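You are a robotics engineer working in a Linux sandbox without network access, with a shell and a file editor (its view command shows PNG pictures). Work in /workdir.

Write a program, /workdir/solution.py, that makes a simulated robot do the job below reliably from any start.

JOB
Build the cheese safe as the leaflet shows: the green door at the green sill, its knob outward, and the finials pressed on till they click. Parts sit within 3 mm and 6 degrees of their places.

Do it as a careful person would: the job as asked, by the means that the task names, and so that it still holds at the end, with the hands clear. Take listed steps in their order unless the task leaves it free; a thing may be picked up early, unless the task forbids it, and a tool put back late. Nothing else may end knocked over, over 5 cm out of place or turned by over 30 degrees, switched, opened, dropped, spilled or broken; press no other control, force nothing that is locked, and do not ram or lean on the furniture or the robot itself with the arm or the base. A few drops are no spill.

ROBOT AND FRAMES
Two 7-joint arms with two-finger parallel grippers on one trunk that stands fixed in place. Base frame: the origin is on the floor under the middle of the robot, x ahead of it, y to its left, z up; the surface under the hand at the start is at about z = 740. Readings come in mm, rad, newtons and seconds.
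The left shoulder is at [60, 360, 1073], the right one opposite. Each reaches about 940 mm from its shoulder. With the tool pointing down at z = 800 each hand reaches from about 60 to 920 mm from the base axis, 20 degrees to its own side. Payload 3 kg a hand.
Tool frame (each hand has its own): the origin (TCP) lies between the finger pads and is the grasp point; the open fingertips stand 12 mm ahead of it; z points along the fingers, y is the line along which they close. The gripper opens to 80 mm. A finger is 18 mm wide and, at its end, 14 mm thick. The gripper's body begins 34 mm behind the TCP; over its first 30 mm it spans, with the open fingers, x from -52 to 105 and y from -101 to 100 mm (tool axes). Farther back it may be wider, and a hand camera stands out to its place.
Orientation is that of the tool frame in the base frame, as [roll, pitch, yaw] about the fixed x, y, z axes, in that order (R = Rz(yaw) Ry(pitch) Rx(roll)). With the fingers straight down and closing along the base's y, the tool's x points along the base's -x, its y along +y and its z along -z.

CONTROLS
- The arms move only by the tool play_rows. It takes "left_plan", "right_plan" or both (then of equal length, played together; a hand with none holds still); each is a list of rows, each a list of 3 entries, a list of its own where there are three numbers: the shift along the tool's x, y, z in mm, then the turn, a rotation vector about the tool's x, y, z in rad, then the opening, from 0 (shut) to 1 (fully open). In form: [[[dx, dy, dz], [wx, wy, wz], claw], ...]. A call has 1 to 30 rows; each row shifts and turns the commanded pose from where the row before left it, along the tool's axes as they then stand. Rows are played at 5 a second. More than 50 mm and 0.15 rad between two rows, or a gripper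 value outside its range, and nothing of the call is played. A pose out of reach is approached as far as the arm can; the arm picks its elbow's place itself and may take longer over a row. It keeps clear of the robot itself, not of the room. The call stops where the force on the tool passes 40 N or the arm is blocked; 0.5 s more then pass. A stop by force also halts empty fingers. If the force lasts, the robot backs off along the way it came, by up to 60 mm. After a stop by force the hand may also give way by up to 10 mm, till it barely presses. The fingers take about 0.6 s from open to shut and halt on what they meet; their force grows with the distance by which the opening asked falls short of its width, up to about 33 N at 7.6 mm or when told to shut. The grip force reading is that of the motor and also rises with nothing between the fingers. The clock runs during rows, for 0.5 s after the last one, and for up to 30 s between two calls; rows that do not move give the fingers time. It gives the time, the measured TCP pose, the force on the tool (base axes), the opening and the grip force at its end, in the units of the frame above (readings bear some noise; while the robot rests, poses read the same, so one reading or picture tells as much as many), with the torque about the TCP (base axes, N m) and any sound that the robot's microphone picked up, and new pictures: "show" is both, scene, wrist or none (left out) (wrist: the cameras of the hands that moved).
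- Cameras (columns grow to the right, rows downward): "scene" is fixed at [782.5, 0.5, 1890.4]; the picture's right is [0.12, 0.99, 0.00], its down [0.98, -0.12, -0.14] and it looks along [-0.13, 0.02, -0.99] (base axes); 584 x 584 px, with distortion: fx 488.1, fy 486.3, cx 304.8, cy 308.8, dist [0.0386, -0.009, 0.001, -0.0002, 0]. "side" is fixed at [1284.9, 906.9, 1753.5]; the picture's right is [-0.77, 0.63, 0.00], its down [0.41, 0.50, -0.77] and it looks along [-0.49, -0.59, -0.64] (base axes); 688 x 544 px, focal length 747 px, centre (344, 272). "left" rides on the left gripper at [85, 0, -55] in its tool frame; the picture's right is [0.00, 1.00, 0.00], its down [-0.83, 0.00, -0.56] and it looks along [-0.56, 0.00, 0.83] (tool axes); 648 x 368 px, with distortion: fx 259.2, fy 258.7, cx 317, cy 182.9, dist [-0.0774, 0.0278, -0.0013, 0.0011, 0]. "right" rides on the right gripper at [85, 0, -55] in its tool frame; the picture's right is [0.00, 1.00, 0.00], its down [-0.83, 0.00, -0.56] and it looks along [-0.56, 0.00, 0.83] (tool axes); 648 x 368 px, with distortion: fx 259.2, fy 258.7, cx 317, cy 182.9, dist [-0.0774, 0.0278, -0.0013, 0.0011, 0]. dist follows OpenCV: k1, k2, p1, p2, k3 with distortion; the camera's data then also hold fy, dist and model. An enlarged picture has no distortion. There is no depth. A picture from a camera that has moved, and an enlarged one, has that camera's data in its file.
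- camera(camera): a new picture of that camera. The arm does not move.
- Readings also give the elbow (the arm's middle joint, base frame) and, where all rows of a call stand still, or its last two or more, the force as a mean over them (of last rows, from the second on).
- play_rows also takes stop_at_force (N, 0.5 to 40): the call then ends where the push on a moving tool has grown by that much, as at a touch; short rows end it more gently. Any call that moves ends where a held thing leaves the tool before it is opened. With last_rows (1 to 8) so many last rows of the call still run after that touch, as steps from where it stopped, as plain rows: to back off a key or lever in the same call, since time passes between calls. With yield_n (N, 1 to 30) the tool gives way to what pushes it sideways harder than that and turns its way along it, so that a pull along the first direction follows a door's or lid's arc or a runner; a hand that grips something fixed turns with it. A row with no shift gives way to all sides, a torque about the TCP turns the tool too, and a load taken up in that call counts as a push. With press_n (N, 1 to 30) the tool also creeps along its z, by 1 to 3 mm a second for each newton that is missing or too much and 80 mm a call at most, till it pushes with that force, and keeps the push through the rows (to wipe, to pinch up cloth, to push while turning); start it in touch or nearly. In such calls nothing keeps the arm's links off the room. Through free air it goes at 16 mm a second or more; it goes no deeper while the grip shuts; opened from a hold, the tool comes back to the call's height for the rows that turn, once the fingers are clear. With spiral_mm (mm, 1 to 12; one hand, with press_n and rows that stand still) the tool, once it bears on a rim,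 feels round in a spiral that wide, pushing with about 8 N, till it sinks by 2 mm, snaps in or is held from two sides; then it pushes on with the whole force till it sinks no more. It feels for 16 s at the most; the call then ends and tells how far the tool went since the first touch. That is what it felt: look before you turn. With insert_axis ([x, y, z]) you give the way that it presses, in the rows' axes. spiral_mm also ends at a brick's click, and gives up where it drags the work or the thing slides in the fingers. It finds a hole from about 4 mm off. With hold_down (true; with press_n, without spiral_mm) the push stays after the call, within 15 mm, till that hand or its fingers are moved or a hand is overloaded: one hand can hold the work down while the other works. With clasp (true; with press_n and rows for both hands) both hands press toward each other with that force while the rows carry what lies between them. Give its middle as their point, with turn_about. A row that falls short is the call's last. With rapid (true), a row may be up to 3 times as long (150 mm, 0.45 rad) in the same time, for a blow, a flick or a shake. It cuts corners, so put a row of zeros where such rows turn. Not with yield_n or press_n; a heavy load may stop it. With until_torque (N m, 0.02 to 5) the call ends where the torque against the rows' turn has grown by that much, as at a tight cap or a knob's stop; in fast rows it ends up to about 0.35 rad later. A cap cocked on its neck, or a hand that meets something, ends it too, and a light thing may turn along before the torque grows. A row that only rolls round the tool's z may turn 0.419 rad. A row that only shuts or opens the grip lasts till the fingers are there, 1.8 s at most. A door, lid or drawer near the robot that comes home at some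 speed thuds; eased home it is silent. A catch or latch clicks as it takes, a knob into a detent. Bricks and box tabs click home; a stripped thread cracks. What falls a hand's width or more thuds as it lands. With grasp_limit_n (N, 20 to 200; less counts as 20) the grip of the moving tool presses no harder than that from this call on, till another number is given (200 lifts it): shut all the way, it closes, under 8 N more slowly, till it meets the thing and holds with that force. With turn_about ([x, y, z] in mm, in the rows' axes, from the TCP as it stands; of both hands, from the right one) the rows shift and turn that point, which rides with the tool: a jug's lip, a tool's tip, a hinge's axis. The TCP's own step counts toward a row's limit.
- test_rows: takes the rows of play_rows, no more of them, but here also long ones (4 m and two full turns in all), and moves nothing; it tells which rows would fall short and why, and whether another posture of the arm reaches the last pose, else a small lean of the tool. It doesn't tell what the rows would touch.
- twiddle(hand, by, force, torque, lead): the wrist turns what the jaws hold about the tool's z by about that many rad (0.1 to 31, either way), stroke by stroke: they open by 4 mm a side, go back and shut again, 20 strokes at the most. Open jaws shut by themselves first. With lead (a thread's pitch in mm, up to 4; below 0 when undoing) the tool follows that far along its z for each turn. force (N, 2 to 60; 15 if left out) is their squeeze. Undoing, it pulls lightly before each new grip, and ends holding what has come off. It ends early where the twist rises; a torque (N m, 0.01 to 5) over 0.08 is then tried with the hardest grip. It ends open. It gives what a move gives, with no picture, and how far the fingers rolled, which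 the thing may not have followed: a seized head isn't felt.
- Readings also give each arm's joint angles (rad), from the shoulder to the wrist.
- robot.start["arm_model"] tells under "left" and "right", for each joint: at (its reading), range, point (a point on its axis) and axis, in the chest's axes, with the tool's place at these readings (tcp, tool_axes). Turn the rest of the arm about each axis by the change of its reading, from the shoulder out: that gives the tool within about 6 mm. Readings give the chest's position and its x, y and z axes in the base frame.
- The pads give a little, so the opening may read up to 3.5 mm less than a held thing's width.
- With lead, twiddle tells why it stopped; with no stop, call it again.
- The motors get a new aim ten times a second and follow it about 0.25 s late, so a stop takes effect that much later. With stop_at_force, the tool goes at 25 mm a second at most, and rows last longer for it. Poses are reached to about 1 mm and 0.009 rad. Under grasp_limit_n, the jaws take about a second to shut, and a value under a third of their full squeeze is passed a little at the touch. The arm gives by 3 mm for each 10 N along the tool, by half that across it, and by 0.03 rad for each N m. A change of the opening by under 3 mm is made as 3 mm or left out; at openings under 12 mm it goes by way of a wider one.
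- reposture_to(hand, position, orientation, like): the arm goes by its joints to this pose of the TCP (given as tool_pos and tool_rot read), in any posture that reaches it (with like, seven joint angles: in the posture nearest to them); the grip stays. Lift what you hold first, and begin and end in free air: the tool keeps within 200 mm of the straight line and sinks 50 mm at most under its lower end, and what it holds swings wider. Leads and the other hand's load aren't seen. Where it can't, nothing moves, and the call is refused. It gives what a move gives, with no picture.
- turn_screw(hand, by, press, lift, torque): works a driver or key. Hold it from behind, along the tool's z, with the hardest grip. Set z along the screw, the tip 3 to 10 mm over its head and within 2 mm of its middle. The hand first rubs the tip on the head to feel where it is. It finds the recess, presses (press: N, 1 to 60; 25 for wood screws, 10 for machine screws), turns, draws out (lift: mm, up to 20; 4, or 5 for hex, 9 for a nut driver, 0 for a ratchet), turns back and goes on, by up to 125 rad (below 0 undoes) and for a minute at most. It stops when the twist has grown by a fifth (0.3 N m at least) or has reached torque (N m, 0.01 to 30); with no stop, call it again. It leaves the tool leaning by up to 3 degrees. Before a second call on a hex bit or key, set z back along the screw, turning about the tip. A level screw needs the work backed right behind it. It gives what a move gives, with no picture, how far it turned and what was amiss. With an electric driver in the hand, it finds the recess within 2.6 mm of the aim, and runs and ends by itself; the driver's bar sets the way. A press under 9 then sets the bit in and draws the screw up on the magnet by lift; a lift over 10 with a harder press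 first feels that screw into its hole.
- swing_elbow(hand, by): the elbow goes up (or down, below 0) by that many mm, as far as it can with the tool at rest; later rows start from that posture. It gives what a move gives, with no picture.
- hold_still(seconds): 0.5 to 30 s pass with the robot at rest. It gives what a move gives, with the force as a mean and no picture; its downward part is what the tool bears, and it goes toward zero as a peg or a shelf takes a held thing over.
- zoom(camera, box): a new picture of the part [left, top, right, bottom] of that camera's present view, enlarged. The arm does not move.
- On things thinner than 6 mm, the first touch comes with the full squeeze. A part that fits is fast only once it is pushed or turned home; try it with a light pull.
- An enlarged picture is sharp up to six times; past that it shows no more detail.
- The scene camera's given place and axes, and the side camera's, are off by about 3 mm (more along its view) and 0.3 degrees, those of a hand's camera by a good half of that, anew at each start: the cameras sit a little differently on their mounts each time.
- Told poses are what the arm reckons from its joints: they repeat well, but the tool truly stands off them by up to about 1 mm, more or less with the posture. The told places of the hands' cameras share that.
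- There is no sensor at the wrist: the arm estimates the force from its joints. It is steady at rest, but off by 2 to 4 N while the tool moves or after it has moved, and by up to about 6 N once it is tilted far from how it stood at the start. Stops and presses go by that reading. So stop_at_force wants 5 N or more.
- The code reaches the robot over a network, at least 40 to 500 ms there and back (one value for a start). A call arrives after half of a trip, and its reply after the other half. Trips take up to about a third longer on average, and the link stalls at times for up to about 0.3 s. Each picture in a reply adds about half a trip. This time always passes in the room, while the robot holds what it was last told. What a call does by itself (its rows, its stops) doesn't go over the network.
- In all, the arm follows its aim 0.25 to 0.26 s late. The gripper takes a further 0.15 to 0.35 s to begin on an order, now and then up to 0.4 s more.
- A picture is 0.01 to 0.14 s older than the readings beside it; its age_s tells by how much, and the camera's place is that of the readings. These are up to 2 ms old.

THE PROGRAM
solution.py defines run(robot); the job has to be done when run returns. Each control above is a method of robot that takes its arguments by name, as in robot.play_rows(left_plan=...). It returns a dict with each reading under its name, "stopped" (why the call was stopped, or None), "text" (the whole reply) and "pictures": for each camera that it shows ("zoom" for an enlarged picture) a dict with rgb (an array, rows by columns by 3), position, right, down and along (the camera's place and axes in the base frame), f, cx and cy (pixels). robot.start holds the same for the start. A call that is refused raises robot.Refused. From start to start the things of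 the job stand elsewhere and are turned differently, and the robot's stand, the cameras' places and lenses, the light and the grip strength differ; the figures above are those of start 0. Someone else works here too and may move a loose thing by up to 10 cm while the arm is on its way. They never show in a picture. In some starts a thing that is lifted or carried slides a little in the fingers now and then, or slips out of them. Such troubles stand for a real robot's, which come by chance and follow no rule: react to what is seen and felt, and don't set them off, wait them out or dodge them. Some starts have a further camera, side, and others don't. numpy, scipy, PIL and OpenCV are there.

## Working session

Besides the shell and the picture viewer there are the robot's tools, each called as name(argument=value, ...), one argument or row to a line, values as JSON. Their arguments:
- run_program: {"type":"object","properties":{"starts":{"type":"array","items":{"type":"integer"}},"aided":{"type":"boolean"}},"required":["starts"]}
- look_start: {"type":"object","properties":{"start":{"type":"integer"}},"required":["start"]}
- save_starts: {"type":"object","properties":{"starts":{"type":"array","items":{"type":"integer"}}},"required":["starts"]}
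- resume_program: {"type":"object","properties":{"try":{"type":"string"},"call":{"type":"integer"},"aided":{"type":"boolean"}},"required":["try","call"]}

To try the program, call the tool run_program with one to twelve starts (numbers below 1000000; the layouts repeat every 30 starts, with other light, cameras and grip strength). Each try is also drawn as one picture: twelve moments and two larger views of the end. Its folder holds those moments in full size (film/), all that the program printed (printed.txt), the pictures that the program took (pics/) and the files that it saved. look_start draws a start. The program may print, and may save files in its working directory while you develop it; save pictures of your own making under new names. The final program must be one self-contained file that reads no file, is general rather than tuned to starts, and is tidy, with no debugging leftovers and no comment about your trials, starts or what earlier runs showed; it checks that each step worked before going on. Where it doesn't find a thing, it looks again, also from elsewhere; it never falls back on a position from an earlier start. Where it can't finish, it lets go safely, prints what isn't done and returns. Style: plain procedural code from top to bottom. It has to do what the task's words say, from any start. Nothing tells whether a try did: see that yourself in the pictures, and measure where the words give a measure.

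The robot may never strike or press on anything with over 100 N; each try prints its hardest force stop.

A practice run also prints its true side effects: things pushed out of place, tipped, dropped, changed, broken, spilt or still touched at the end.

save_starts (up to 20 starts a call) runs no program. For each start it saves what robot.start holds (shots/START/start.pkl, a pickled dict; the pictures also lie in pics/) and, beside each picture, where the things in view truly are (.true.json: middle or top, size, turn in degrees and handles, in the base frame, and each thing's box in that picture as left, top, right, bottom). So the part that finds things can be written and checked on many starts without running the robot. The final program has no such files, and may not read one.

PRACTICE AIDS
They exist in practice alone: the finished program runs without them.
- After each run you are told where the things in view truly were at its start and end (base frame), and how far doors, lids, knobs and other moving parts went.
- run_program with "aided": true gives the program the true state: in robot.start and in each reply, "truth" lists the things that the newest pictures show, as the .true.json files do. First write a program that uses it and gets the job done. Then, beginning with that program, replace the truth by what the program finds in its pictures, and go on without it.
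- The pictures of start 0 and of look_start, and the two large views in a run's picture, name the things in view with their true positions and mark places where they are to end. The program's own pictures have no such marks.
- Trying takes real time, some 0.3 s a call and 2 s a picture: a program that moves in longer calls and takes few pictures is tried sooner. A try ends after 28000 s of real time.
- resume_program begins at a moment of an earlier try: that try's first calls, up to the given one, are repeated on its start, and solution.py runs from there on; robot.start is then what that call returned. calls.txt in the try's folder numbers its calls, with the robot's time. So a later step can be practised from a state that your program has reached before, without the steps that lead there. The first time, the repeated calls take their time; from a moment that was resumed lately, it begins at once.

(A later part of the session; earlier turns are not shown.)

```bash
cd /workdir && cat src/g_job.py | sed -n 1,420p
```

```text
# ---------------------------------------------------------------- the job

def grips_of(height, yaws, tilts, turns, thick, offset=0, cost=0):
    """Grips at a height on a thing's axis, offset toward the camera; tilt 0 is along that axis, and above 0 the camera dips."""
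    return [(cost + min((tilt / 25) ** 2, 4), shift(0, 0, height) @ turn("z", yaw) @ DOWN @ shift(offset, 0, 0) @ turn("y", -tilt),
             turns, thick)
            for yaw in yaws for tilt in tilts]


def side_grips(height, yaws, tilts, turns, cost=0):
    """Grips from the side, short enough of the axis for the fingertips to clear what the thing lies on."""
    return [grip for sign in (-1, 1) for grip in grips_of(height, yaws, sign * np.array(tilts), turns, 24, sign * 5.5, cost)]


def slab_grips(kind, yaws):
    """The pads go under the top rail, beside the door's knob, so that the rail rests on them; failing that, on the rail."""
    return (grips_of(112, yaws, (0, 8, -8, 14, -14), TURNS[kind], 2, 23)
            + grips_of(129, yaws, (0, 10, 20, -15, -30), TURNS[kind], 6, 23, 4))


def rough_grips(name):
    """Families of grips on a finial from above, at any angle to its axis."""
    pose = THINGS[name]["pose"]
    middle = inverse(pose) @ along(UP, carry(pose, FINIAL_MIDDLE), pose[:3, 2])
    return [(height + 8 * np.sin(2 * yaw * DEG) ** 2 + abs(roll) / 5,
             each_of([middle @ shift(0, 0, height) @ turn("z", yaw)], spins(180),
                     [DOWN @ turn("y", tilt) @ turn("x", roll) for tilt in range(-60, 61, 10)]),
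             np.eye(4), FINIAL_HIGH * abs(np.sin(yaw * DEG)) + 24 * abs(np.cos(yaw * DEG)))
            for height in (5, 9) for yaw in range(0, 180, 15) for roll in (0, -12, 12)]


SQUARE = (0, 90, 180, 270)
GRIPS = {"post": grips_of(135, SQUARE, (0, 15, -15, -30), TURNS["post"], 24),
         "panel": slab_grips("panel", (90,)),
         "door": slab_grips("door", (90, 270)),
         "roof": grips_of(32, (0,), (0,), TURNS["roof"], 26) + grips_of(32, (0,), (15, -15, -30), TURNS["roof"], 26, 0, 1.5),
         "finial": grips_of(17, (0,), (0, 20, -20, -40), TURNS["finial"], 24) + grips_of(23, (0,), (0,), spins(15), 24, 0, 2)}
FALLEN_POST_GRIPS = [grip for height, tilts, cost in (
    (138, (20, 45, 60, 70, 80, 90), 5), (124, (45, 60, 75, 90), 4), (100, (60, 75, 90), 4), (60, (90, 105, 120), 1),
    (35, (90, 105, 120), 0), (14, (90, 100, 110, 120, 135), 1), (2, (90, 100, 110, 120, 135), 2))
    for grip in side_grips(height, SQUARE, tilts, TURNS["post"], cost)]
ALL_POST_GRIPS = each_of([shift(0, 0, height) for height in range(2, 139, 8)],
                         [grip[1] for grip in side_grips(0, SQUARE, range(20, 161, 10), None)])
HEMMED_POST_GRIPS = [(abs(skew) / 4, ALL_POST_GRIPS, turn("z", skew), 24 + abs(skew) / 3) for skew in (0, -11, 11, -22, 22)]
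LOW_POST_GRIPS = [grip for height in (8, 75) for grip in grips_of(height, SQUARE, (90, -90, 120, -120), TURNS["post"], 24)]
LYING_FINIAL_GRIPS = side_grips(16, (0,), (60, 70, 80, 90), spins(180))
UPENDED_FINIAL_GRIPS = side_grips(16, (0,), (120, 135, 150), spins(30))
FINGERTIPS = [DOWN @ turn("y", tilt) @ shift(9 * np.sign(tilt), 0, -12) for tilt in range(-56, 57, 4)]
LEDGES = [turn("z", yaw) @ shift(82, y, ROOF_TOP) for yaw in SQUARE for y in (-25, 0, 25)]
# How high over its seat a part may first touch, and from how high it is measured against the safe.
ENTRY = {"post": TENON, "panel": POST_HIGH, "door": POST_HIGH, "roof": PIN_TOP - POST_HIGH, "finial": PIN_TOP - ROOF_TOP}
HOVER = {"post": 60, "panel": PIN_TOP + 25, "door": PIN_TOP + 25, "roof": 45, "finial": 30}
PROBES = [(0, 0), (1.5, 0), (-1.5, 0), (0, 1.5), (0, -1.5), (3, 0), (-3, 0), (1.5, 1.5), (-1.5, -1.5), (1.5, -1.5), (-1.5, 1.5),
          (0, 3), (0, -3), (4.5, 0), (-4.5, 0)]
MEETING = shift(560, 0, TABLE + 420)   # where the hands pass a post
ROUNDS = 40           # how often the work may be taken up again in all
PATIENCE = 10         # and how often without a part coming into place


def move_held(name, pose, step=FAST):
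    """Moves the hand so that the thing it holds comes to the pose."""
    hand = THINGS[name]["on"]
    move(hand, pose @ inverse(THINGS[name]["pose"]) @ tool(hand), step=step)


def easiest(costs):
    """Of each hand's costs, the hand and the choice that cost least; the other hand is parked."""
    costs = np.array([costs[hand] for hand in HANDS])
    if not np.isfinite(costs).any():
        raise Trouble("no hand reaches there")
    which, best = np.unravel_index((costs + variety(costs.shape)).argmin(), costs.shape)
    park(HANDS[1 - which])
    return HANDS[which], best


def approach(name, plans):
    """Goes over the thing for the first plan that the arm can follow, and gives that plan."""
    for plan in islice(plans, 10):
        hand = plan["hand"]
        park(other_hand(hand))
        STATE["opening"][hand] = plan["opening"]
        travel(hand, aloft(hand, plan["pick"]), plan["posture"])
        if reaches(hand, plan["path"]):
            return plan
    raise Trouble(f"there is no way to move the {name}")


def last_look(name, hand):
    """Puts right where a thing is from just over it."""
    thing, views = THINGS[name], [look(hand, room_of(name, 10))]
    kind, axes = thing["kind"], frame(None, room_of(name).mean(0))
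    if kind in FLAT:
        refit(name, views, (6, 6, 0.5, 0, 0, 4), axes, [thing["pose"] @ turn("y", tip) for tip in (0, -7, 7)])
        thing["pose"] = levelled(thing["pose"])
    else:
        refit(name, views, (6, 6, 2, 0, 0, 0 if kind == "finial" and upright(name) else 4), axes)
    if kind == "finial":
        rest_finial(name)
    if kind == "door" and agreement(views, KNOB, thing["pose"] @ turn("z", 180)) > max(agreement(views, KNOB, thing["pose"]), 0):
        thing["pose"] = thing["pose"] @ turn("z", 180)
        raise Trouble("the door's knob is on its other side")


def close_on(name, hand, pose, thick):
    if feel_to(hand, pose, 10) > 3:
        raise Trouble(f"the fingers met something near the {name}")
    set_jaws(hand, 0)
    if not max(min(thick, 24) - 5, 1) < reading(hand, "width") < thick + 3:
        raise Trouble(f"the fingers did not close on the {name}")


def take(name, plan):
    """Picks a thing up as planned and carries it over its goal."""
    hand, slant, thing = plan["hand"], plan["slant"], THINGS[name]
    on_thing = inverse(thing["pose"]) @ plan["pick"]
    distance = max(room_of(name)[:, 2].max() + 32 - plan["pick"][2, 3], slant)
    hover = backed(plan["pick"], distance, slant)
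    move(hand, at_height(hover, max(hover[2, 3], CLEAR)), step=30)
    come_down(hand, hover)
    last_look(name, hand)
    pick = thing["pose"] @ on_thing
    move(hand, backed(pick, distance - 10, slant), step=SLOW)
    close_on(name, hand, pick, plan["thick"])
    thing.update(way_back=dict(plan, home=inverse(THINGS["rack"]["pose"]) @ thing["pose"], bearer=thing["on"]), on=hand,
                 pose=tool(hand) @ inverse(plan["grip"]))
    drawn = STATE["aim"][hand] @ shift(0, 0, -slant)
    move(hand, drawn, raised(drawn, 25), step=6)
    rise(hand, plan["high"])
    move(hand, *plan["across"])


def measure(name, bearer, seat, earlier=()):
    """Measures the held part and, unless that hides it, what is to bear it, in one picture."""
    hand, kind = THINGS[name]["on"], THINGS[name]["kind"]
    mouth = carry(THINGS[bearer]["pose"] @ seat, corners_of([box((-60, 60), (-60, 60), (0, ENTRY[kind]))]))
    views = [look(hand, np.vstack([room_of(name, 8), mouth]))]
    refit_held(name, views)
    if kind != "roof":
        refit_bearer(bearer, [*earlier, *views])
    return views


def measure_panel(name, bearer):
    """Measures a held panel and what is to bear it. The other hand's camera sees its face; its own sees it
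    edge-on, which tells best where it is sideways."""
    hand = THINGS[name]["on"]
    own = look(hand)
    refit_bearer(bearer, [own])
    across = look_across(other_hand(hand), np.vstack([room_of(name, 30), room_of(bearer)]), THINGS[name]["pose"][:3, 0])
    refit_held(name, [own, in_step(across, bearer)])
    refit(name, [own], (0, 3, 0, 2, 0, 1.5), tool(hand), least=0)


def between_posts(seat, hand):
    """A panel's seat put right to where the tops of its two posts are seen, as these may lean a little."""
    tops = []
    for end in carry(seat, [(0, -PITCH, 0), (0, PITCH, 0)]):
        post = min(named("post"), key=lambda name: np.linalg.norm(THINGS[name]["pose"][:3, 3] - end))
        pose = THINGS[post]["pose"]
        view = look(hand, carry(pose, corners_of([box((-25, 25), (-25, 25), (100, PIN_TOP))])))
        seen, support = fit([view], POST_TOP, pose, (3, 3, 0, 0, 0, 2), None, boxes_but(post))
        tops.append((seen if support > 0.4 else pose)[:3, 3])
    return along(UP, np.mean(tops, 0), np.cross(tops[1] - tops[0], UP))


def come_over(name, pose):
    """Brings the held thing down exactly to a pose, and tells whether nothing was in its way.
    Friction leaves the arm a little off, but alike each time it comes down."""
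    thing, hand = THINGS[name], THINGS[name]["on"]
    if feel_to(hand, pose @ inverse(thing["pose"]) @ tool(hand), 10) > 4:
        return False
    for _ in range(3):
        change = at_height(levelled(pose), 0) @ inverse(at_height(levelled(thing["pose"]), 0))
        if np.abs(carry(change, room_of(name)) - room_of(name)).max() < 0.4:
            break
        aim = change @ STATE["aim"][hand]
        move(hand, raised(aim, 6), aim, step=GENTLE)
    return True


def enters(name, bearer):
    """Lowers a held panel a little and looks whether both corners went down.
    One that catches turns it in the fingers, with a force too small to feel."""
    thing, hand = THINGS[name], THINGS[name]["on"]
    before = carry(thing["pose"], PANEL_FEET)
    if feel_to(hand, raised(STATE["aim"][hand], -12), 8, 2) > 3:
        return False
    measure_panel(name, bearer)
    return (before - carry(thing["pose"], PANEL_FEET))[:, 2].min() > 9.5


def lower(name, goal, entry, started=lambda: True):
    """Lowers the held thing on to the goal and tells whether it got there; if not, it is lifted clear again."""
    thing, hand = THINGS[name], THINGS[name]["on"]
    if come_over(name, raised(goal, entry + 4)) and started():
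        feel_to(hand, raised(STATE["aim"][hand], goal[2, 3] - thing["pose"][2, 3] - 9), 8)
    height = thing["pose"][2, 3] - goal[2, 3]
    if abs(height) > 6:
        move(hand, raised(STATE["aim"][hand], max(HOVER[thing["kind"]] - height, 6)), step=SLOW)
    if height < -6:
        raise Trouble(f"there is nothing under the {name}")
    return height < 6


def feel_in(name, bearer, seat, entry):
    """Brings a held post, roof or finial into a seat; after a miss it is measured again and tried a little aside.
    A post is measured where its end shows against the dark of the socket."""
    thing, hand = THINGS[name], THINGS[name]["on"]
    from_high = measure(name, bearer, seat)
    for attempt, (ahead, aside) in enumerate(PROBES[:1] + PROBES):
        hover = (HOVER[thing["kind"]] + 7 * (attempt % 3)) * UP
        if thing["kind"] == "post":
            sight = camera_view(hand)["pose"][:3, 3] - thing["pose"][:3, 3]
            sight -= 12 * unit(sight * [1, 1, 0])
            hover = sight * hover[2] / sight[2] - 12 * unit(sight * [1, 1, 0])
        move_held(name, shift(*hover) @ THINGS[bearer]["pose"] @ seat, 25)
        measure(name, bearer, seat, from_high if thing["kind"] == "finial" else [])
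        side = unit(tool(hand)[:3, 1] * [1, 1, 0])
        if lower(name, shift(*(ahead * np.cross(side, UP) + aside * side)) @ THINGS[bearer]["pose"] @ seat, entry):
            return
    raise Trouble(f"the {name} would not go in")


def slide_in(name, bearer, seat, entry):
    """Brings a held panel into its grooves or its slot. It is measured from beside them, where it hides neither post."""
    thing, hand = THINGS[name], THINGS[name]["on"]
    shoulder = carry(inverse(THINGS[bearer]["pose"] @ seat), STATE["arm"][hand]["points"][1])
    for aside, ahead in PROBES:
        move_held(name, THINGS[bearer]["pose"] @ seat @ shift(np.copysign(40, shoulder[0]), 0, HOVER["panel"]), 25)
        measure_panel(name, bearer)
        goal = THINGS[bearer]["pose"] @ seat
        if gaps((goal @ inverse(thing["pose"]) @ tool(hand))[None], PALM, obstacles_but(name))[0] < 0 or lean(thing["pose"]) > 18:
            raise Trouble(f"the {name} has swung in the fingers")
        goal = (between_posts(goal, hand) if bearer == "floor" else goal) @ shift(aside, ahead, 0)
        move_held(name, raised(goal, HOVER["panel"]), 20)
        if lower(name, goal, entry, partial(enters, name, bearer)):
            return
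    raise Trouble(f"the {name} would not go in")


def straighten(name, slot):
    """Stands a panel that has swung in the fingers on its low corner, beside its slot in the rack, and rolls it upright."""
    thing, hand = THINGS[name], THINGS[name]["on"]
    foot = PANEL_FEET[carry(thing["pose"], PANEL_FEET)[:, 2].argmin()]
    inward = np.sign(carry(inverse(slot), THINGS["rack"]["pose"][:3, 3])[0])
    spot = carry(slot, foot + [20 * inward, 0, SLOT_DEEP])
    move(hand, shift(*(spot - carry(thing["pose"], foot)) * [1, 1, 0]) @ STATE["aim"][hand], step=20)
    if not 2 < feel_to(hand, raised(STATE["aim"][hand], spot[2] - carry(thing["pose"], foot)[2] - 10), 6) < 16:
        rise(hand, tool(hand)[2, 3] + 150, SLOW)
        raise Trouble(f"the {name} did not touch the rack where it should")
    corner, start = thing["pose"] @ shift(*foot), STATE["aim"][hand]
    rolled = sweep(corner, levelled(corner), 0, 12) @ inverse(corner)
    play(hand, [frame(start[:3, :3], point) for point in carry_each(rolled, start[:3, 3])], GENTLE, press_n=12)
    thing["pose"] = rolled[-1] @ corner @ shift(*-foot)
    move(hand, raised(STATE["aim"][hand], HOVER["panel"] - SLOT_DEEP), step=20)


def let_go(name, opening):
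    hand = THINGS[name]["on"]
    THINGS[name]["on"] = None
    set_jaws(hand, opening)
    move(hand, backed(STATE["aim"][hand], 40), step=SLOW)


def bear_down(hand, force, clicks=np.inf):
    """Pushes down from a light touch, harder and harder, up to the force or till more than so many clicks were heard."""
    touch = STATE["aim"][hand]
    for depth in range(2, 36, 2):
        if STATE["clicks"] > clicks or reading(hand, "force")[2] > force or play(hand, [raised(touch, -depth)], step=1.5):
            break
        STATE["aim"][hand] = raised(touch, -depth)


def press(hand, clicks, force):
    """Presses on a finial till it clicks, and eases off without pulling on it."""
    touch = STATE["aim"][hand]
    bear_down(hand, force, clicks)
    play(hand, [at_height(touch, tool(hand)[2, 3])], step=GENTLE)


def press_head(name):
    """Presses a finial that sits on its pin with the shut fingertips."""
    head, clicks = carry(THINGS[name]["pose"], [0, 0, FINIAL_HIGH + 12]), STATE["clicks"]
    poses = np.concatenate([shift(*head) @ spins(30) @ DOWN @ turn("y", tilt) for tilt in (0, 15, -15, 30)])
    hand, best = easiest({hand: pose_costs(hand, poses, 0, obstacles_but(name)) + np.repeat([0, 1, 1, 3], 12) for hand in HANDS})
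    STATE["opening"][hand] = 0
    travel(hand, aloft(hand, poses[best]))
    move(hand, raised(poses[best], 40), raised(poses[best], 15), step=25)
    feel_to(hand, raised(poses[best], -4), 6, GENTLE)
    press(hand, clicks, 40)
    move(hand, raised(STATE["aim"][hand], 30), step=SLOW)


def set_in(name, plan):
    """Puts the held part into its place in the safe, lets go and looks whether it sits there or has stuck higher up."""
    hand, thing, clicks = plan["hand"], THINGS[name], STATE["clicks"]
    kind = thing["kind"]
    seat = inverse(THINGS["floor"]["pose"]) @ plan["place"] @ inverse(plan["grip"])
    (slide_in if kind in FLAT else feel_in)(name, "floor", seat, ENTRY[kind])
    if kind == "finial":
        press(hand, clicks, 30)
    let_go(name, plan["opening"])
    thing.update(pose=THINGS["floor"]["pose"] @ seat, read=False, clicked=STATE["clicks"] > clicks)
    starts = [raised(thing["pose"], height) for height in (0, *np.arange(10, min(ENTRY[kind], 30) + 5, 6))]
    views = [look(hand, room_of(name, 15))] + ([in_step(look(other_hand(hand), room_of(name, 60)), "floor")]
                                               if kind in FLAT else [])
    refit(name, views, (3, 3, 3, 1, 1, 0 if kind == "finial" else 2), None, starts, 0.2)
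    if not note_seat(name):
        raise Trouble(f"the {name} does not sit in its place")
    STATE["setbacks"] = 0


def set_in_rack(name, plan):
    slot = inverse(THINGS["rack"]["pose"]) @ plan["place"] @ inverse(plan["grip"])
    feel_in(name, "rack", slot, SLOT_DEEP)
    let_go(name, plan["opening"])
    THINGS[name].update(pose=THINGS["rack"]["pose"] @ slot, on="rack", read=False)


def set_down(name, plan):
    """Sets a held finial down on the planned spot and looks how it has come to rest."""
    hand, goal = plan["hand"], plan["place"] @ inverse(plan["grip"])
    over = raised(goal, 45) @ inverse(THINGS[name]["pose"]) @ tool(hand)
    move(hand, at_height(over, max(over[2, 3], CLEAR)), step=25)
    come_down(hand, over)
    if lean(goal) < 1:
        refit_held(name, [look(hand, room_of(name, 15))])
        if not lower(name, goal, 6):
            raise Trouble(f"something is in the way of the {name}")
    else:
        feel_to(hand, raised(STATE["aim"][hand], -53), 7)
    let_go(name, plan["opening"])
    inspect_finial(name)


def meeting_costs(hand, poses):
    """What it costs this hand to come to each pose, along its fingers and from its own side."""
    costs = sum(pose_costs(hand, poses @ shift(0, 0, -back), OPEN, obstacles_but()) for back in (0, 190))
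    return np.where(poses[:, 1, 2] * SIDE[hand] < 0.1, costs + 2 * poses[:, 2, 2] ** 2, np.inf)


def setting_costs(hand, poses):
    """What it costs this hand to come down on each pose with a post."""
    return sum(pose_costs(hand, raised(poses, height), 44, obstacles_but()) for height in (0, 190))


def hand_over(name, grips):
    """Passes a held post to the other hand, which takes it by the easiest of the grips; gives that grip."""
    thing, hand = THINGS[name], PALM + finger_boxes(50)
    giver, taker = thing["on"], other_hand(thing["on"])
    offers = np.array([MEETING @ turn("z", yaw) @ turn("x", tip) @ turn("z", side) @ DOWN
                       for yaw in (0, -30, 30) for tip in range(-90, 91, 15) for side in (-90, 90)])
    takes = inverse(tool(giver)) @ thing["pose"] @ np.array([grip[1] for grip in grips])
    costs = np.array([grip[0] + 3 * pose[2, 2] + 60 / gap + meeting_costs(taker, offers @ pose)
                      if gap > 15 else np.full(len(offers), np.inf)
                      for grip, pose, gap in zip(grips, takes, gaps(takes, hand, hand))]) + meeting_costs(giver, offers)
    if not np.isfinite(costs).any():
        raise Trouble(f"the hands cannot pass the {name}")
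    which, offer = np.unravel_index((costs + variety(costs.shape)).argmin(), costs.shape)
    grip = grips[which][1]
    move(giver, at_height(aloft(giver, STATE["aim"][giver]), MEETING[2, 3]))
    travel(giver, offers[offer])
    STATE["opening"][taker] = 50
    travel(taker, thing["pose"] @ grip @ shift(0, 0, -190))
    try:
        move(taker, thing["pose"] @ grip @ shift(0, 0, -80), step=25)
        refit_held(name, [look(camera, room_of(name, 15)) for camera in HANDS])
        move(taker, thing["pose"] @ grip @ shift(0, 0, -55), step=SLOW)
        close_on(name, taker, thing["pose"] @ grip, 24)
        thing.update(on=taker, pose=tool(taker) @ inverse(grip), way_back=None)
    finally:
        empty = taker if thing["on"] == giver else giver
        set_jaws(empty, 50)
        play(empty, [STATE["aim"][empty] @ shift(0, 0, -190)], 20)
        park(empty)
    return grip


def pass_and_set_in(name, plan):
    """Passes a held post from hand to hand till one that reaches a free seat has it by its top, and puts it in."""
    seats, height = THINGS["floor"]["pose"] @ np.array(SEATS["post"])[free_seats("post")], plan["grip"][2, 3]
    seats = seats[uncovered(name, seats)]
    grips = {hand: [(cost + setting_costs(hand, seats @ grip).min(initial=np.inf), grip) for cost, grip, _, _ in GRIPS["post"]]
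             for hand in HANDS}
    able = [hand for hand in HANDS if min(cost for cost, _ in grips[hand]) < np.inf]
    if not able:
        raise Trouble(f"no hand reaches a seat for the {name}")
    while height > 80 or other_hand(THINGS[name]["on"]) not in able:
        height = hand_over(name, LOW_POST_GRIPS)[2, 3]
    hand = other_hand(THINGS[name]["on"])
    grip = hand_over(name, grips[hand])
    place = seats[setting_costs(hand, seats @ grip).argmin()] @ grip
    postures, costs = postures_for(STATE["arm"][hand], place[None])
    travel(hand, at_height(aloft(hand, place), MEETING[2, 3]), postures[0, costs.argmin()])
    move(hand, raised(place, 190))
    set_in(name, {"hand": hand, "place": place, "grip": grip, "opening": 44})


def put_back(name):
    """Returns a held thing to where it was taken; if that has failed before, sets it down where it is."""
    thing = THINGS[name]
    hand, plan = thing["on"], thing["way_back"]
    if thing["kind"] not in FLAT or STATE["setbacks"] > PATIENCE:
        thing["way_back"] = None
    if plan:
        high = max(carrying_height(name, dict(plan, grip=inverse(thing["pose"]) @ tool(hand))), plan["high"])
        way = [at_height(pose, high) for pose in (plan["pick"] @ shift(0, 0, -plan["slant"]), *plan["across"])]
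        nearest = np.argmin([sum(apart(pose, at_height(tool(hand), high))) for pose in way])
        play(hand, [at_height(STATE["aim"][hand], high)], 20)
        play(hand, way[nearest::-1])
        move(hand, at_height(way[0], min(high, tool(hand)[2, 3])))
    if not plan or plan["bearer"] != "rack":
        feel_to(hand, raised(STATE["aim"][hand], TABLE - room_of(name)[:, 2].min() - 4), 6)
    elif thing["kind"] in FLAT:
        measure_panel(name, "rack")
        if lean(thing["pose"]) > 5:
            straighten(name, THINGS["rack"]["pose"] @ plan["home"])
        slide_in(name, "rack", plan["home"], SLOT_DEEP)
```

```bash
cd /workdir && cat src/g_job.py | sed -n '421,$p'
```

```text
    else:
        feel_in(name, "rack", plan["home"], SLOT_DEEP)
    let_go(name, plan["opening"] if plan else 50)


def free_hands():
    for hand in HANDS:
        if held_by(hand):
            put_back(held_by(hand))
        elif tool(hand)[2, 3] < CLEAR - 5:
            set_jaws(hand, min(max(STATE["opening"][hand], reading(hand, "width") + 12, 36), OPEN))
            slant = max((0, SLANT), key=lambda slant: min(way_gaps(tool(hand)[None], PALM, obstacles_but(), slant)[0], 0))
            play(hand, [backed(STATE["aim"][hand], max(slant, 40), slant)], SLOW)


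def uncovered(name, poses):
    """For each pose, whether the thing would be clear there of the other loose posts and finials."""
    strays = [b for other in loose("post", "finial") if other != name for b in boxes_of(other)]
    return gaps(np.array(poses), SHAPES[THINGS[name]["kind"]]["bulk"], strays) > 0 if strays else np.ones(len(poses), bool)


def plans_to_seats(name, seat_costs):
    kind = THINGS[name]["kind"]
    seats = THINGS["floor"]["pose"] @ SEATS[kind]
    goals = [(cost, seats[k], set_in) for k, cost in seat_costs.items() if upright(name) and uncovered(name, seats)[k]]
    return carry_plans(name, GRIPS[kind], goals, 44 if kind in FLAT else 20)


def supposing(poses, question):
    """The answer to the question if things were at these poses."""
    now = {name: THINGS[name]["pose"] for name in poses}
    for name, pose in poses.items():
        THINGS[name]["pose"] = pose
    answer = question()
    for name, pose in now.items():
        THINGS[name]["pose"] = pose
    return answer


def plans_to_pass(name):
    """Ways to lift a post, however it lies, for the other hand to take."""
    goals = [(0, THINGS[name]["pose"], pass_and_set_in)]
    return chain(carry_plans(name, FALLEN_POST_GRIPS + GRIPS["post"], goals, 14), hemmed_plans(name, HEMMED_POST_GRIPS, goals))


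def can_lift(name):
    return next(plans_to_pass(name), None) is not None


def room_choices(name, possible):
    """Moves of as few standing posts as may be, to free seats or into the rack,
    after which something is possible with a fallen one."""
    standing, possible = [other for other in named("post") if other != name and upright(other)], partial(possible, name)
    gone = (dict.fromkeys(group, np.eye(4)) for size in (1, 2, 3) for group in combinations(standing, size))
    gone = next((poses for poses in gone if supposing(poses, possible)), {})
    places = [(0, THINGS["floor"]["pose"] @ SEATS["post"][k][None], set_in) for k in free_seats("post")]
    places += [(6, THINGS["rack"]["pose"] @ shift(x, 100, 26) @ spins(90), set_in_rack) for x in RACK_SLOTS]
    for other in gone:
        goals = [(cost, pose, finish) for cost, poses, finish in places
                 if uncovered(other, poses)[0] and supposing({**gone, other: poses[0]}, possible) for pose in poses]
        yield other, partial(carry_plans, grips=GRIPS["post"], goals=goals, spare=20)


def plans_to_ledge(name):
    """Ways to stand a finial on the edge of the safe's roof."""
    goals = [(0, THINGS["floor"]["pose"] @ ledge, set_down) for ledge in LEDGES]
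    return carry_plans(name, GRIPS["finial"] if upright(name) else LYING_FINIAL_GRIPS, goals, 14)


def barred_later(name, pose):
    """Whether a finial at this pose could not be taken once the safe is roofed."""
    roofed = {other: THINGS["floor"]["pose"] @ seat for kind in SEATS for other, seat in zip(named(kind), SEATS[kind])}
    return supposing({**roofed, name: pose}, lambda: next(plans_to_ledge(name), {"cost": np.inf})["cost"] > 8)


def plans_aside(name):
    """Ways to put a finial down in the open, on or beside the roof board, so that it can be taken from there."""
    board, pose = THINGS["board"]["pose"], THINGS[name]["pose"]
    side = np.sign(carry(inverse(board), THINGS["floor"]["pose"][:3, 3])[1])
    spots = [carry(board, (x, -side * 180, 0)) for x in (10, 90)] + [carry(board, (118, -side * y, BOARD_THICK)) for y in (0, 70)]
    rests = [np.eye(4)] if upright(name) else [shift(0, 0, 16) @ spin @ turn("y", 90) @ shift(*-FINIAL_MIDDLE)
                                               for spin in spins(45)]
    poses = np.array([shift(*spot) @ rest for spot in spots for rest in rests])
    room = gaps(poses, FINIAL["bulk"], boxes_but(name, "board"))
    goals = [(0, goal, set_down) for gap, goal in zip(room, poses) if gap > 20 and not barred_later(name, goal)]
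    if upright(name):
        return carry_plans(name, GRIPS["finial"], goals, 12)
    if lean(pose) > 150:
        return carry_plans(name, UPENDED_FINIAL_GRIPS, goals, 12)
    return chain(carry_plans(name, LYING_FINIAL_GRIPS, goals, 12),
                 *(hemmed_plans(name, rough_grips(name), goals, slant) for slant in (0, SLANT)))


def carry_out(name, plans):
    plan = approach(name, plans)
    STATE["in work"] = name
    take(name, plan)
    plan["finish"](name, plan)
    STATE["in work"] = None


def carry_first(choices):
    """Carries out the first of the (name, way to plan) for which there is a plan, and tells whether there was one."""
    for name, way in choices:
        plans = way(name)
        first = next(plans, None)
        if first:
            carry_out(name, chain([first], plans))
            return True
    return False


def carry_next(choices):
    if not carry_first(choices):
        raise Trouble("there is no way to take the next part")


def drag(hand, start, change, force):
    """Presses the fingertips on what they touch at start and draws it by the change of pose; gives the change that they made."""
    made = np.eye(4)
    come_down(hand, raised(start, 15))
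    if feel_to(hand, raised(start, -6), 6, GENTLE) > 2:
        before = tool(hand)
        for _ in range(3):
            bear_down(hand, force)
            if not play(hand, [at_height(change @ before, STATE["aim"][hand][2, 3])], step=6):
                break
        made = tool(hand) @ inverse(before)
    play(hand, [raised(STATE["aim"][hand], 35)], step=SLOW)
    move(hand, raised(STATE["aim"][hand], 160))
    return made


def longest_drag(name, starts, toward):
    """Of these poses of the fingertips on a lying post, the hand and the pose that slide it farthest that way
    without tipping it, and the shift."""
    pose, obstacles, plan = THINGS[name]["pose"], obstacles_but(name), None
    middle, costs = (pose @ POST_MIDDLE)[:3, 3], variety((len(HANDS), len(starts)))
    leads = np.maximum((carry_each(starts, [0, 0, 12]) - middle) @ toward, 0)
    for length in range(0, 181, 10):
        change = shift(*toward * length)
        costs[:, top_under(middle + np.outer(leads + length + 15, toward)) != top_under(middle)] = np.inf
        for hand, cost in zip(HANDS, costs):
            cost[cost < np.inf] += pose_costs(hand, change @ starts[cost < np.inf], 0, obstacles) / 10
        if not np.isfinite(costs).any() or gaps(raised(change @ pose, 4)[None], POST["bulk"], obstacles)[0] < -1:
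            break
        which, best = np.unravel_index(costs.argmin(), costs.shape)
        plan = HANDS[which], starts[best], change
    return plan


def drag_plan(name):
    """A way to slide a post that lies level, lengthwise, to where it can be lifted."""
    pose = THINGS[name]["pose"]
    if abs(lean(pose) - 90) > 4:
        return None
    middle = along(UP, (pose @ POST_MIDDLE)[:3, 3], pose[:3, 2])
    spots = [middle @ shift(lead, aside, 12) for lead in (0, -25, 25, -50, 50) for aside in (0, -6, 6)]
    starts = each_of(spots, spins(15), FINGERTIPS)
    starts = starts[gaps(starts, PALM, obstacles_but()) > 4]
    plans = (longest_drag(name, starts, toward) for toward in sorted((middle[:3, 0], -middle[:3, 0]), key=lambda way: way[0]))
    return next((plan for plan in plans if plan and supposing({name: plan[2] @ pose}, partial(can_lift, name))), None)


def drag_out(name, hand, start, change, force=9, opening=0):
    postures, costs = postures_for(STATE["arm"][hand], start[None])
    park(other_hand(hand))
    STATE["opening"][hand] = opening
    travel(hand, aloft(hand, start), postures[0, costs.argmin()])
    move(hand, at_height(start, max(CLEAR, start[2, 3] + 80)))
    set_pose(name, drag(hand, start, change, force) @ THINGS[name]["pose"])


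def get_at(name):
    """Does the next thing that helps a hand to a fallen post, and tells whether there was one."""
    if carry_first(room_choices(name, can_lift)):
        return True
    plan = drag_plan(name)
    if plan:
        drag_out(name, *plan)
        raise Trouble(f"the {name} had to be slid out")
    return carry_first(room_choices(name, drag_plan))


def seat_choices(kind):
    """Shares out the free seats among the loose parts so that all are within reach;
    parts out of the rack and hard ones come first."""
    names, seats = loose(kind), free_seats(kind)
    costs = np.array([[next(plans_to_seats(name, {k: 0}), {"cost": 50})["cost"] for k in seats] for name in names])
    for row, column in sorted(zip(*linear_sum_assignment(costs)),
                              key=lambda pair: (THINGS[names[pair[0]]]["on"] == "rack", -(costs[pair] % 50))):
        yield names[row], partial(plans_to_seats, seat_costs={k: 0 if k == seats[column] else 10 for k in seats})


def read_posts(names):
    """Finds which way these posts' grooves face, unless that is known; one that is wrong in the safe counts as loose again."""
    names = [name for name in names if not THINGS[name].get("read")]
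    views = look_round(np.vstack([room_of(name) for name in names]), 3 if names[0] in built() else 2) if names else []
    for name in names:
        seat = THINGS[name]["pose"]
        read_grooves(name, views)
        if name in built():
            THINGS[name].update({"pose": seat} if apart(seat, THINGS[name]["pose"])[1] < 45 else {"on": None})


def place_posts():
    for _ in range(16):
        read_posts(loose("post") or named("post"))
        if not loose("post"):
            return
        fallen = [name for name in loose("post") if not upright(name)]
        if not carry_first((name, plans_to_pass) for name in fallen) and not any(map(get_at, fallen)):
            carry_next(chain(seat_choices("post"), [(name, plans_to_pass) for name in loose("post") if upright(name)]))
    raise Trouble("the posts would not all go in")


def place_roof():
    """The held roof hides the safe, so the hand that is to carry it looks first."""
    hand = next(plans_to_seats("roof", {0: 0}), {"hand": "left"})["hand"]
    refit_bearer("floor", look_round(room_of("floor") + 100 * UP, 2, [hand]))
    carry_out("roof", plans_to_seats("roof", {0: 0}))


def slide_safe(change):
    """Slides the roofed safe with the fingertips. They press on the roof's trailing side, so that it does not tip.
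    A finial that comes loose on the way is heard, and pressed on again at the end."""
    back = along(UP, carry(THINGS["roof"]["pose"], [0, 0, ROOF_THICK]), -change[:3, 3])
    starts = each_of([back @ shift(lead, 0, 0) for lead in (88, 72, 56)], spins(30), FINGERTIPS[::2])
    leads = carry(inverse(back), carry_each(starts, [0, 0, 12]))[:, 0]
    effort = 4 * (1 + starts[:, 2, 2]) + 2 * np.abs(starts[:, :3, 1] @ back[:3, 0]) - leads / 32
    ends = (raised(starts, 4), obstacles_but()), (raised(change @ starts, 4), obstacles_but(*built()))
    hand, best = easiest({hand: effort + sum(pose_costs(hand, poses, 20, obstacles) for poses, obstacles in ends)
                          for hand in HANDS})
    drag_out("floor", hand, starts[best], change, 18, 20)
    set_pose("floor", at_height(levelled(THINGS["floor"]["pose"]), TABLE + FLOOR_THICK))


def slide_safe_for(choices):
    """Slides the safe along the lane between rack and roof board, if that makes one of the choices possible."""
    floor, rack = THINGS["floor"]["pose"], THINGS["rack"]["pose"]
    lane = rack[:3, 0] * np.sign(rack[:3, 0] @ THINGS["board"]["pose"][:3, 0])
    for name in loose("finial"):
        THINGS[name]["on"] = "roof" if THINGS[name]["pose"][2, 3] > TABLE + POST_HIGH else None
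    riders = ["floor"] + [name for name, thing in THINGS.items() if thing["on"] in ("floor", "roof")]
    lengths = np.array([-35, 30, 90, 150]) - (floor - rack)[:3, 3] @ lane
    for length in sorted(lengths[np.abs(lengths) > 25], key=abs):
        steps = np.array([shift(*lane * part) for part in np.linspace(0, length, 12)])
        if gaps(steps @ floor, FLOOR["bulk"], boxes_but(*riders)).min() > -3:
            slid = {name: steps[-1] @ THINGS[name]["pose"] for name in riders}
            if supposing(slid, lambda: any(next(way(name), None) for name, way in choices)):
                slide_safe(steps[-1])
                raise Trouble("the safe had to be slid along")


def move_finial():
    """Puts a finial on a pin or, failing that, where it is easier to take. As a last resort the safe makes way."""
    to_seats = partial(plans_to_seats, seat_costs=dict.fromkeys(free_seats("finial"), 0))
    for ways in ([to_seats], [plans_to_ledge, plans_aside]):
        choices = [(name, way) for way in ways for name in loose("finial")]
        if carry_first(choices):
            return
        if STATE["setbacks"] > 3:
            slide_safe_for(choices)
    raise Trouble("there is no way to take the next finial")


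def place_finials():
    for name in loose("finial"):
        with suppress(Trouble):
            inspect_finial(name)
    for _ in range(16):
        if not free_seats("finial"):
            return
        move_finial()
    raise Trouble("the finials would not all go on")


def press_finials():
    """Presses on the finials, the doubtful ones first, till a click has been heard for each."""
    for name in sorted(named("finial"), key=lambda name: THINGS[name].get("clicked", False)):
        if STATE["clicks"] < len(CORNERS):
            press_head(name)
    if STATE["clicks"] < len(CORNERS):
        raise Trouble("a finial has not clicked")


def clear_strays():
    """Moves aside each finial that lies too close to the floor, as far as the fingers can get at it yet."""
    for name in loose("finial"):
        if np.abs(carry(inverse(THINGS["floor"]["pose"]) @ THINGS[name]["pose"], FINIAL_MIDDLE)[:2]).max() < 230:
            inspect_finial(name)
            plans = list(islice(plans_aside(name), 10)) if barred_later(name, THINGS[name]["pose"]) else []
            if plans:
                carry_out(name, plans)


def draw_floor_near(force):
    """Slides the floor, pressing on it with the force, to the middle between rack and roof board, near enough for both arms."""
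    floor, rack = THINGS["floor"]["pose"], THINGS["rack"]["pose"]
    middle = (rack[:3, 3] + THINGS["roof"]["pose"][:3, 3]) / 2
    if built() or floor[0, 3] < max(rack[0, 3] - 35, 600) + 30:
        return
    home = shift(max(rack[0, 3] - 35, 600), middle[1],
                 floor[2, 3]) @ turn("z", heading(rack) + np.round((heading(floor) - heading(rack)) / 90) * 90)
    toward = unit(carry(inverse(floor), home[:3, 3]))
    grips = np.concatenate([shift(*toward * lead + 12 * UP) @ spins(90) @ DOWN for lead in (20, 55, -15)])
    costs = {hand: sum(pose_costs(hand, raised(end, 8) @ grips, OPEN, obstacles_but("floor")) for end in (floor, home))
             for hand in HANDS}
    if not np.isfinite(list(costs.values())).any():
        return
    hand, best = easiest({hand: cost + np.repeat([0, 0, 2], 4) for hand, cost in costs.items()})
    grip = grips[best]
    STATE["opening"][hand] = 64
    travel(hand, at_height(home @ grip, HIGH))
    move(hand, raised(floor @ grip, 190))
    find_again("floor", [look(hand, room_of("floor", 60))])
    if apart(floor, THINGS["floor"]["pose"])[0] > 12:
        return
    floor = THINGS["floor"]["pose"]
    set_pose("floor", at_height(levelled(drag(hand, floor @ grip, home @ inverse(floor), force) @ floor), floor[2, 3]))
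    find_again("floor", [look(hand, room_of("floor", 80))])


def take_stock(round_number):
    """Looks over the table for the safe and for each part whose place is in doubt."""
    overview = survey(round_number)
    if not THINGS:
        find_kit(overview, round_number < 2)
    else:
        find_again("floor", overview)
        for name in ("rack", "board"):
            with suppress(Trouble):
                find_again(name, overview)
    in_work = STATE.pop("in work", None)
    for name in loose(*SEATS):
        if name == in_work or (name in named("post") and THINGS[name]["on"] is None):
            lose(name)
    for name in missing("panel", "door", "roof"):
        find_slab(name, overview)
    for name in missing("post"):
        if name not in THINGS:
            find_posts(STATE["lost at"][name])
    if missing("post"):
        raise Trouble("a post was not found")
    for name in missing("finial"):
        find_finial(name, overview)


def build():
    for force in (16, 20, 24, 20, 16, 24):
        draw_floor_near(force)
    if loose("roof"):
        clear_strays()
    place_posts()
    for kind in FLAT:
        while loose(kind):
            carry_next(seat_choices(kind))
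    if loose("roof"):
        place_roof()
    place_finials()
    press_finials()


def run(robot):
    begin(robot)
    for hand in HANDS:
        calibrate(hand)
    for round_number in range(ROUNDS):
        try:
            free_hands()
            take_stock(round_number)
            build()
            break
        except (Trouble, robot.Refused) as trouble:
            print("Taking stock again:", trouble)
            STATE["setbacks"] += 1
        if STATE["setbacks"] > PATIENCE:
            break
    for step in (free_hands, free_hands, partial(park, "left"), partial(park, "right")):
        try:
            step()
        except (Trouble, robot.Refused) as trouble:
            print("While drawing back:", trouble)
    undone = [f"the {name} is not in place" for name in PARTS if name not in built()]
    undone += ["not every finial has clicked"] * (STATE["clicks"] < len(CORNERS))
    print("Not done: " + "; ".join(undone) if undone else "The cheese safe is built.")
```

```bash
cd /workdir && grep -n -A8 "^def green\|^def cool\|^def white\|^def sample" src/b_vision.py; cat lib.py; ls -d */ | head -50; ls tries 2>/dev/null | tail -30
```

```text
40:def sample(image, pixels):
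41-    """Image values at an (n, m, 2) array of pixel places."""
42-    grid = (pixels - 0.5).astype(np.float32)
43-    return cv2.remap(image, grid[..., 0], grid[..., 1], cv2.INTER_LINEAR, borderMode=cv2.BORDER_REPLICATE)
44-
45-
46:def green(rgb):
47-    """How green each colour is, from 0 to 1."""
48-    return np.clip(10 * (rgb[..., 1] - np.maximum(rgb[..., 0], rgb[..., 2])) / (rgb[..., 1] + 12), 0, 1)
49-
50-
51:def cool(rgb):
52-    """How far each colour is from that of wood, from 0 to 1."""
53-    return np.clip(7 * ((rgb[..., 1] + 4) / (rgb[..., 0] + 6) - 0.76), 0, 1)
54-
55-
56:def white(rgb):
57-    return np.clip(5 * (rgb.min(-1) / (rgb.max(-1) + 20) - 0.5), 0, 1)
58-
59-
60-def hidden(eye, points, boxes):
61-    """Which points lie behind or inside one of the boxes, seen from eye."""
62-    if not len(boxes) or not len(points):
63-        return np.zeros(len(points), bool)
64-    poses, halves = np.array([b[0] for b in boxes]), np.array([b[1] for b in boxes]) - 0.15
import glob,pickle,json,time
for _f in sorted(glob.glob('/workdir/src/*.py')): exec(compile(open(_f).read(),_f,'exec'))
from PIL import Image
def L(f): return pickle.load(open(f,'rb'))
def draw(view,items,scale=1,others=()):
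    im=cv2.resize(np.clip(view['rgb'],0,255).astype(np.uint8),None,fx=scale,fy=scale,interpolation=cv2.INTER_CUBIC)
    for (m,T),col in zip(items,[(0,255,255),(255,0,255),(255,255,255),(0,0,255)]*9):
        P,_=edge_points(view,m,T,others,1500)
        for u in project(view,P): cv2.circle(im,tuple(np.rint((u*scale-.5)*8).astype(int)),6,col,-1,cv2.LINE_AA,3)
    return im
def tile(ims,out,cols):
    w=max(i.shape[1] for i in ims);h=max(i.shape[0] for i in ims)
    W=Image.new('RGB',(cols*w,(len(ims)+cols-1)//cols*h))
    for k,i in enumerate(ims): W.paste(Image.fromarray(i),(k%cols*w,k//cols*h))
    W.save(out)
def show(T): return f"{np.round(T[:3,3],2).tolist()} yaw {heading(T):.2f} lean {lean(T):.2f}"
def runs(n): return sorted(glob.glob(f"/workdir/runs/{n}" if "_" in str(n) else f"/workdir/runs/{int(n):03d}_*"))[0]+"/"
def picture(d,tag):
    if isinstance(tag,int): tag=[f.split('/')[-1][:-5] for f in sorted(glob.glob(d+'pics/*.json'),key=lambda f:int(f.split('/')[-1].split('_')[0])) if '/000_' not in f and 'true' not in f][tag]
    p=json.load(open(d+'pics/'+tag+'.json')); p['rgb']=np.array(Image.open(d+'pics/'+tag+'.png').convert('RGB')); return p
def loadfit(n,k):
    d=runs(n); f=dict(L(d+'fits.pkl')[k])
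    f['views']=[dict(v,rgb=as_view(picture(d,v['tag']))['rgb']) for v in f['views']]
    if isinstance(f['model'],str): f['model']=SHAPES[f['model']]
    return f
def load_things(run,n):
    T,arm=L(runs(run)+f'things{n}.pkl'); THINGS.clear(); THINGS.update(T)
    STATE.update(arm=arm,dice=np.random.default_rng(0),setbacks=0)
def why(name,grips,spare):
    ob=obstacles_but(name); out=[]
    for c,g,turns,thick in grips:
        for P in THINGS[name]['pose']@turns@g:
            if abs(P[2,1])>.72 or P[2,2]>0.2: continue
            P=P[None]; out.append((round(lean(P[0]@DOWN)),round(heading(P[0]@DOWN)),g[:3,3].round().tolist(),round(way_gaps(P,PALM,ob)[0]),round(way_gaps(P,finger_boxes(thick+spare),ob)[0]),round(way_gaps(P,PALM,boxes_of(name))[0]),[round(float(pose_costs(h,P,thick+spare,ob)[0]),1) for h in HANDS]))
    return out
def sp(p): return f"{p['hand']} c{p['cost']:.1f} to {p['finish'].__name__} grip {p['grip'][:3,3].round().tolist()} tilt {lean(p['pick']@DOWN):.0f}/{lean(p['place']@DOWN):.0f} yaw {heading(p['pick']@DOWN):.0f}/{heading(p['place']@DOWN):.0f} at {p['place'][:3,3].round().tolist()}"
def unbuild():
    for k,x in enumerate(RACK_SLOTS,1):
        add_thing(f"post {k}",THINGS['rack']['pose']@shift(x,100,26),'rack'); add_thing(f"panel {k}" if k<4 else 'door',THINGS['rack']['pose']@shift(x,-40,12),'rack')
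    add_thing('roof',THINGS['board']['pose']@shift(-30,0,22),'board')
    for n in named('finial'):
        if n in built(): del THINGS[n]
def plan_view(extra=(),scale=0.6):
    im=np.full((int(700*scale),int(1100*scale),3),235,np.uint8)
    px=lambda P: np.rint(np.stack([550-P[:,1],950-P[:,0]],1)*scale).astype(np.int32)
    bs=[(b,n) for n in THINGS for b in boxes_of(n)]+[(b,'hand') for b in extra]
    for b,n in sorted(bs,key=lambda x:corners_of([x[0]])[:,2].max()):
        C=corners_of([b]); h=int(np.clip(220-(C[:,2].max()-740)*.9,20,255)); hull=cv2.convexHull(px(C))
        if n=='hand': cv2.polylines(im,[hull],True,(0,0,255),1); continue
        col=(255,60,60) if THINGS[n]['on'] is None and n.startswith(('post','finial')) else (h,h,h)
        cv2.fillConvexPoly(im,hull,col); cv2.polylines(im,[hull],True,(0,0,0),1)
    return im
def load_scene(k):
    T,arm=L(f'/workdir/clouds/scene{k}.pkl'); THINGS.clear(); THINGS.update(T); STATE.update(arm=arm,dice=np.random.default_rng(0),setbacks=0)
__pycache__/
clouds/
dev/
dev_old/
pics/
runs/
shots/
src/
src_v10/
src_v11/
src_v12/
src_v13/
src_v14/
src_v3/
src_v4/
src_v5/
src_v6/
src_v7/
src_v8/
src_v9/
start0/
```

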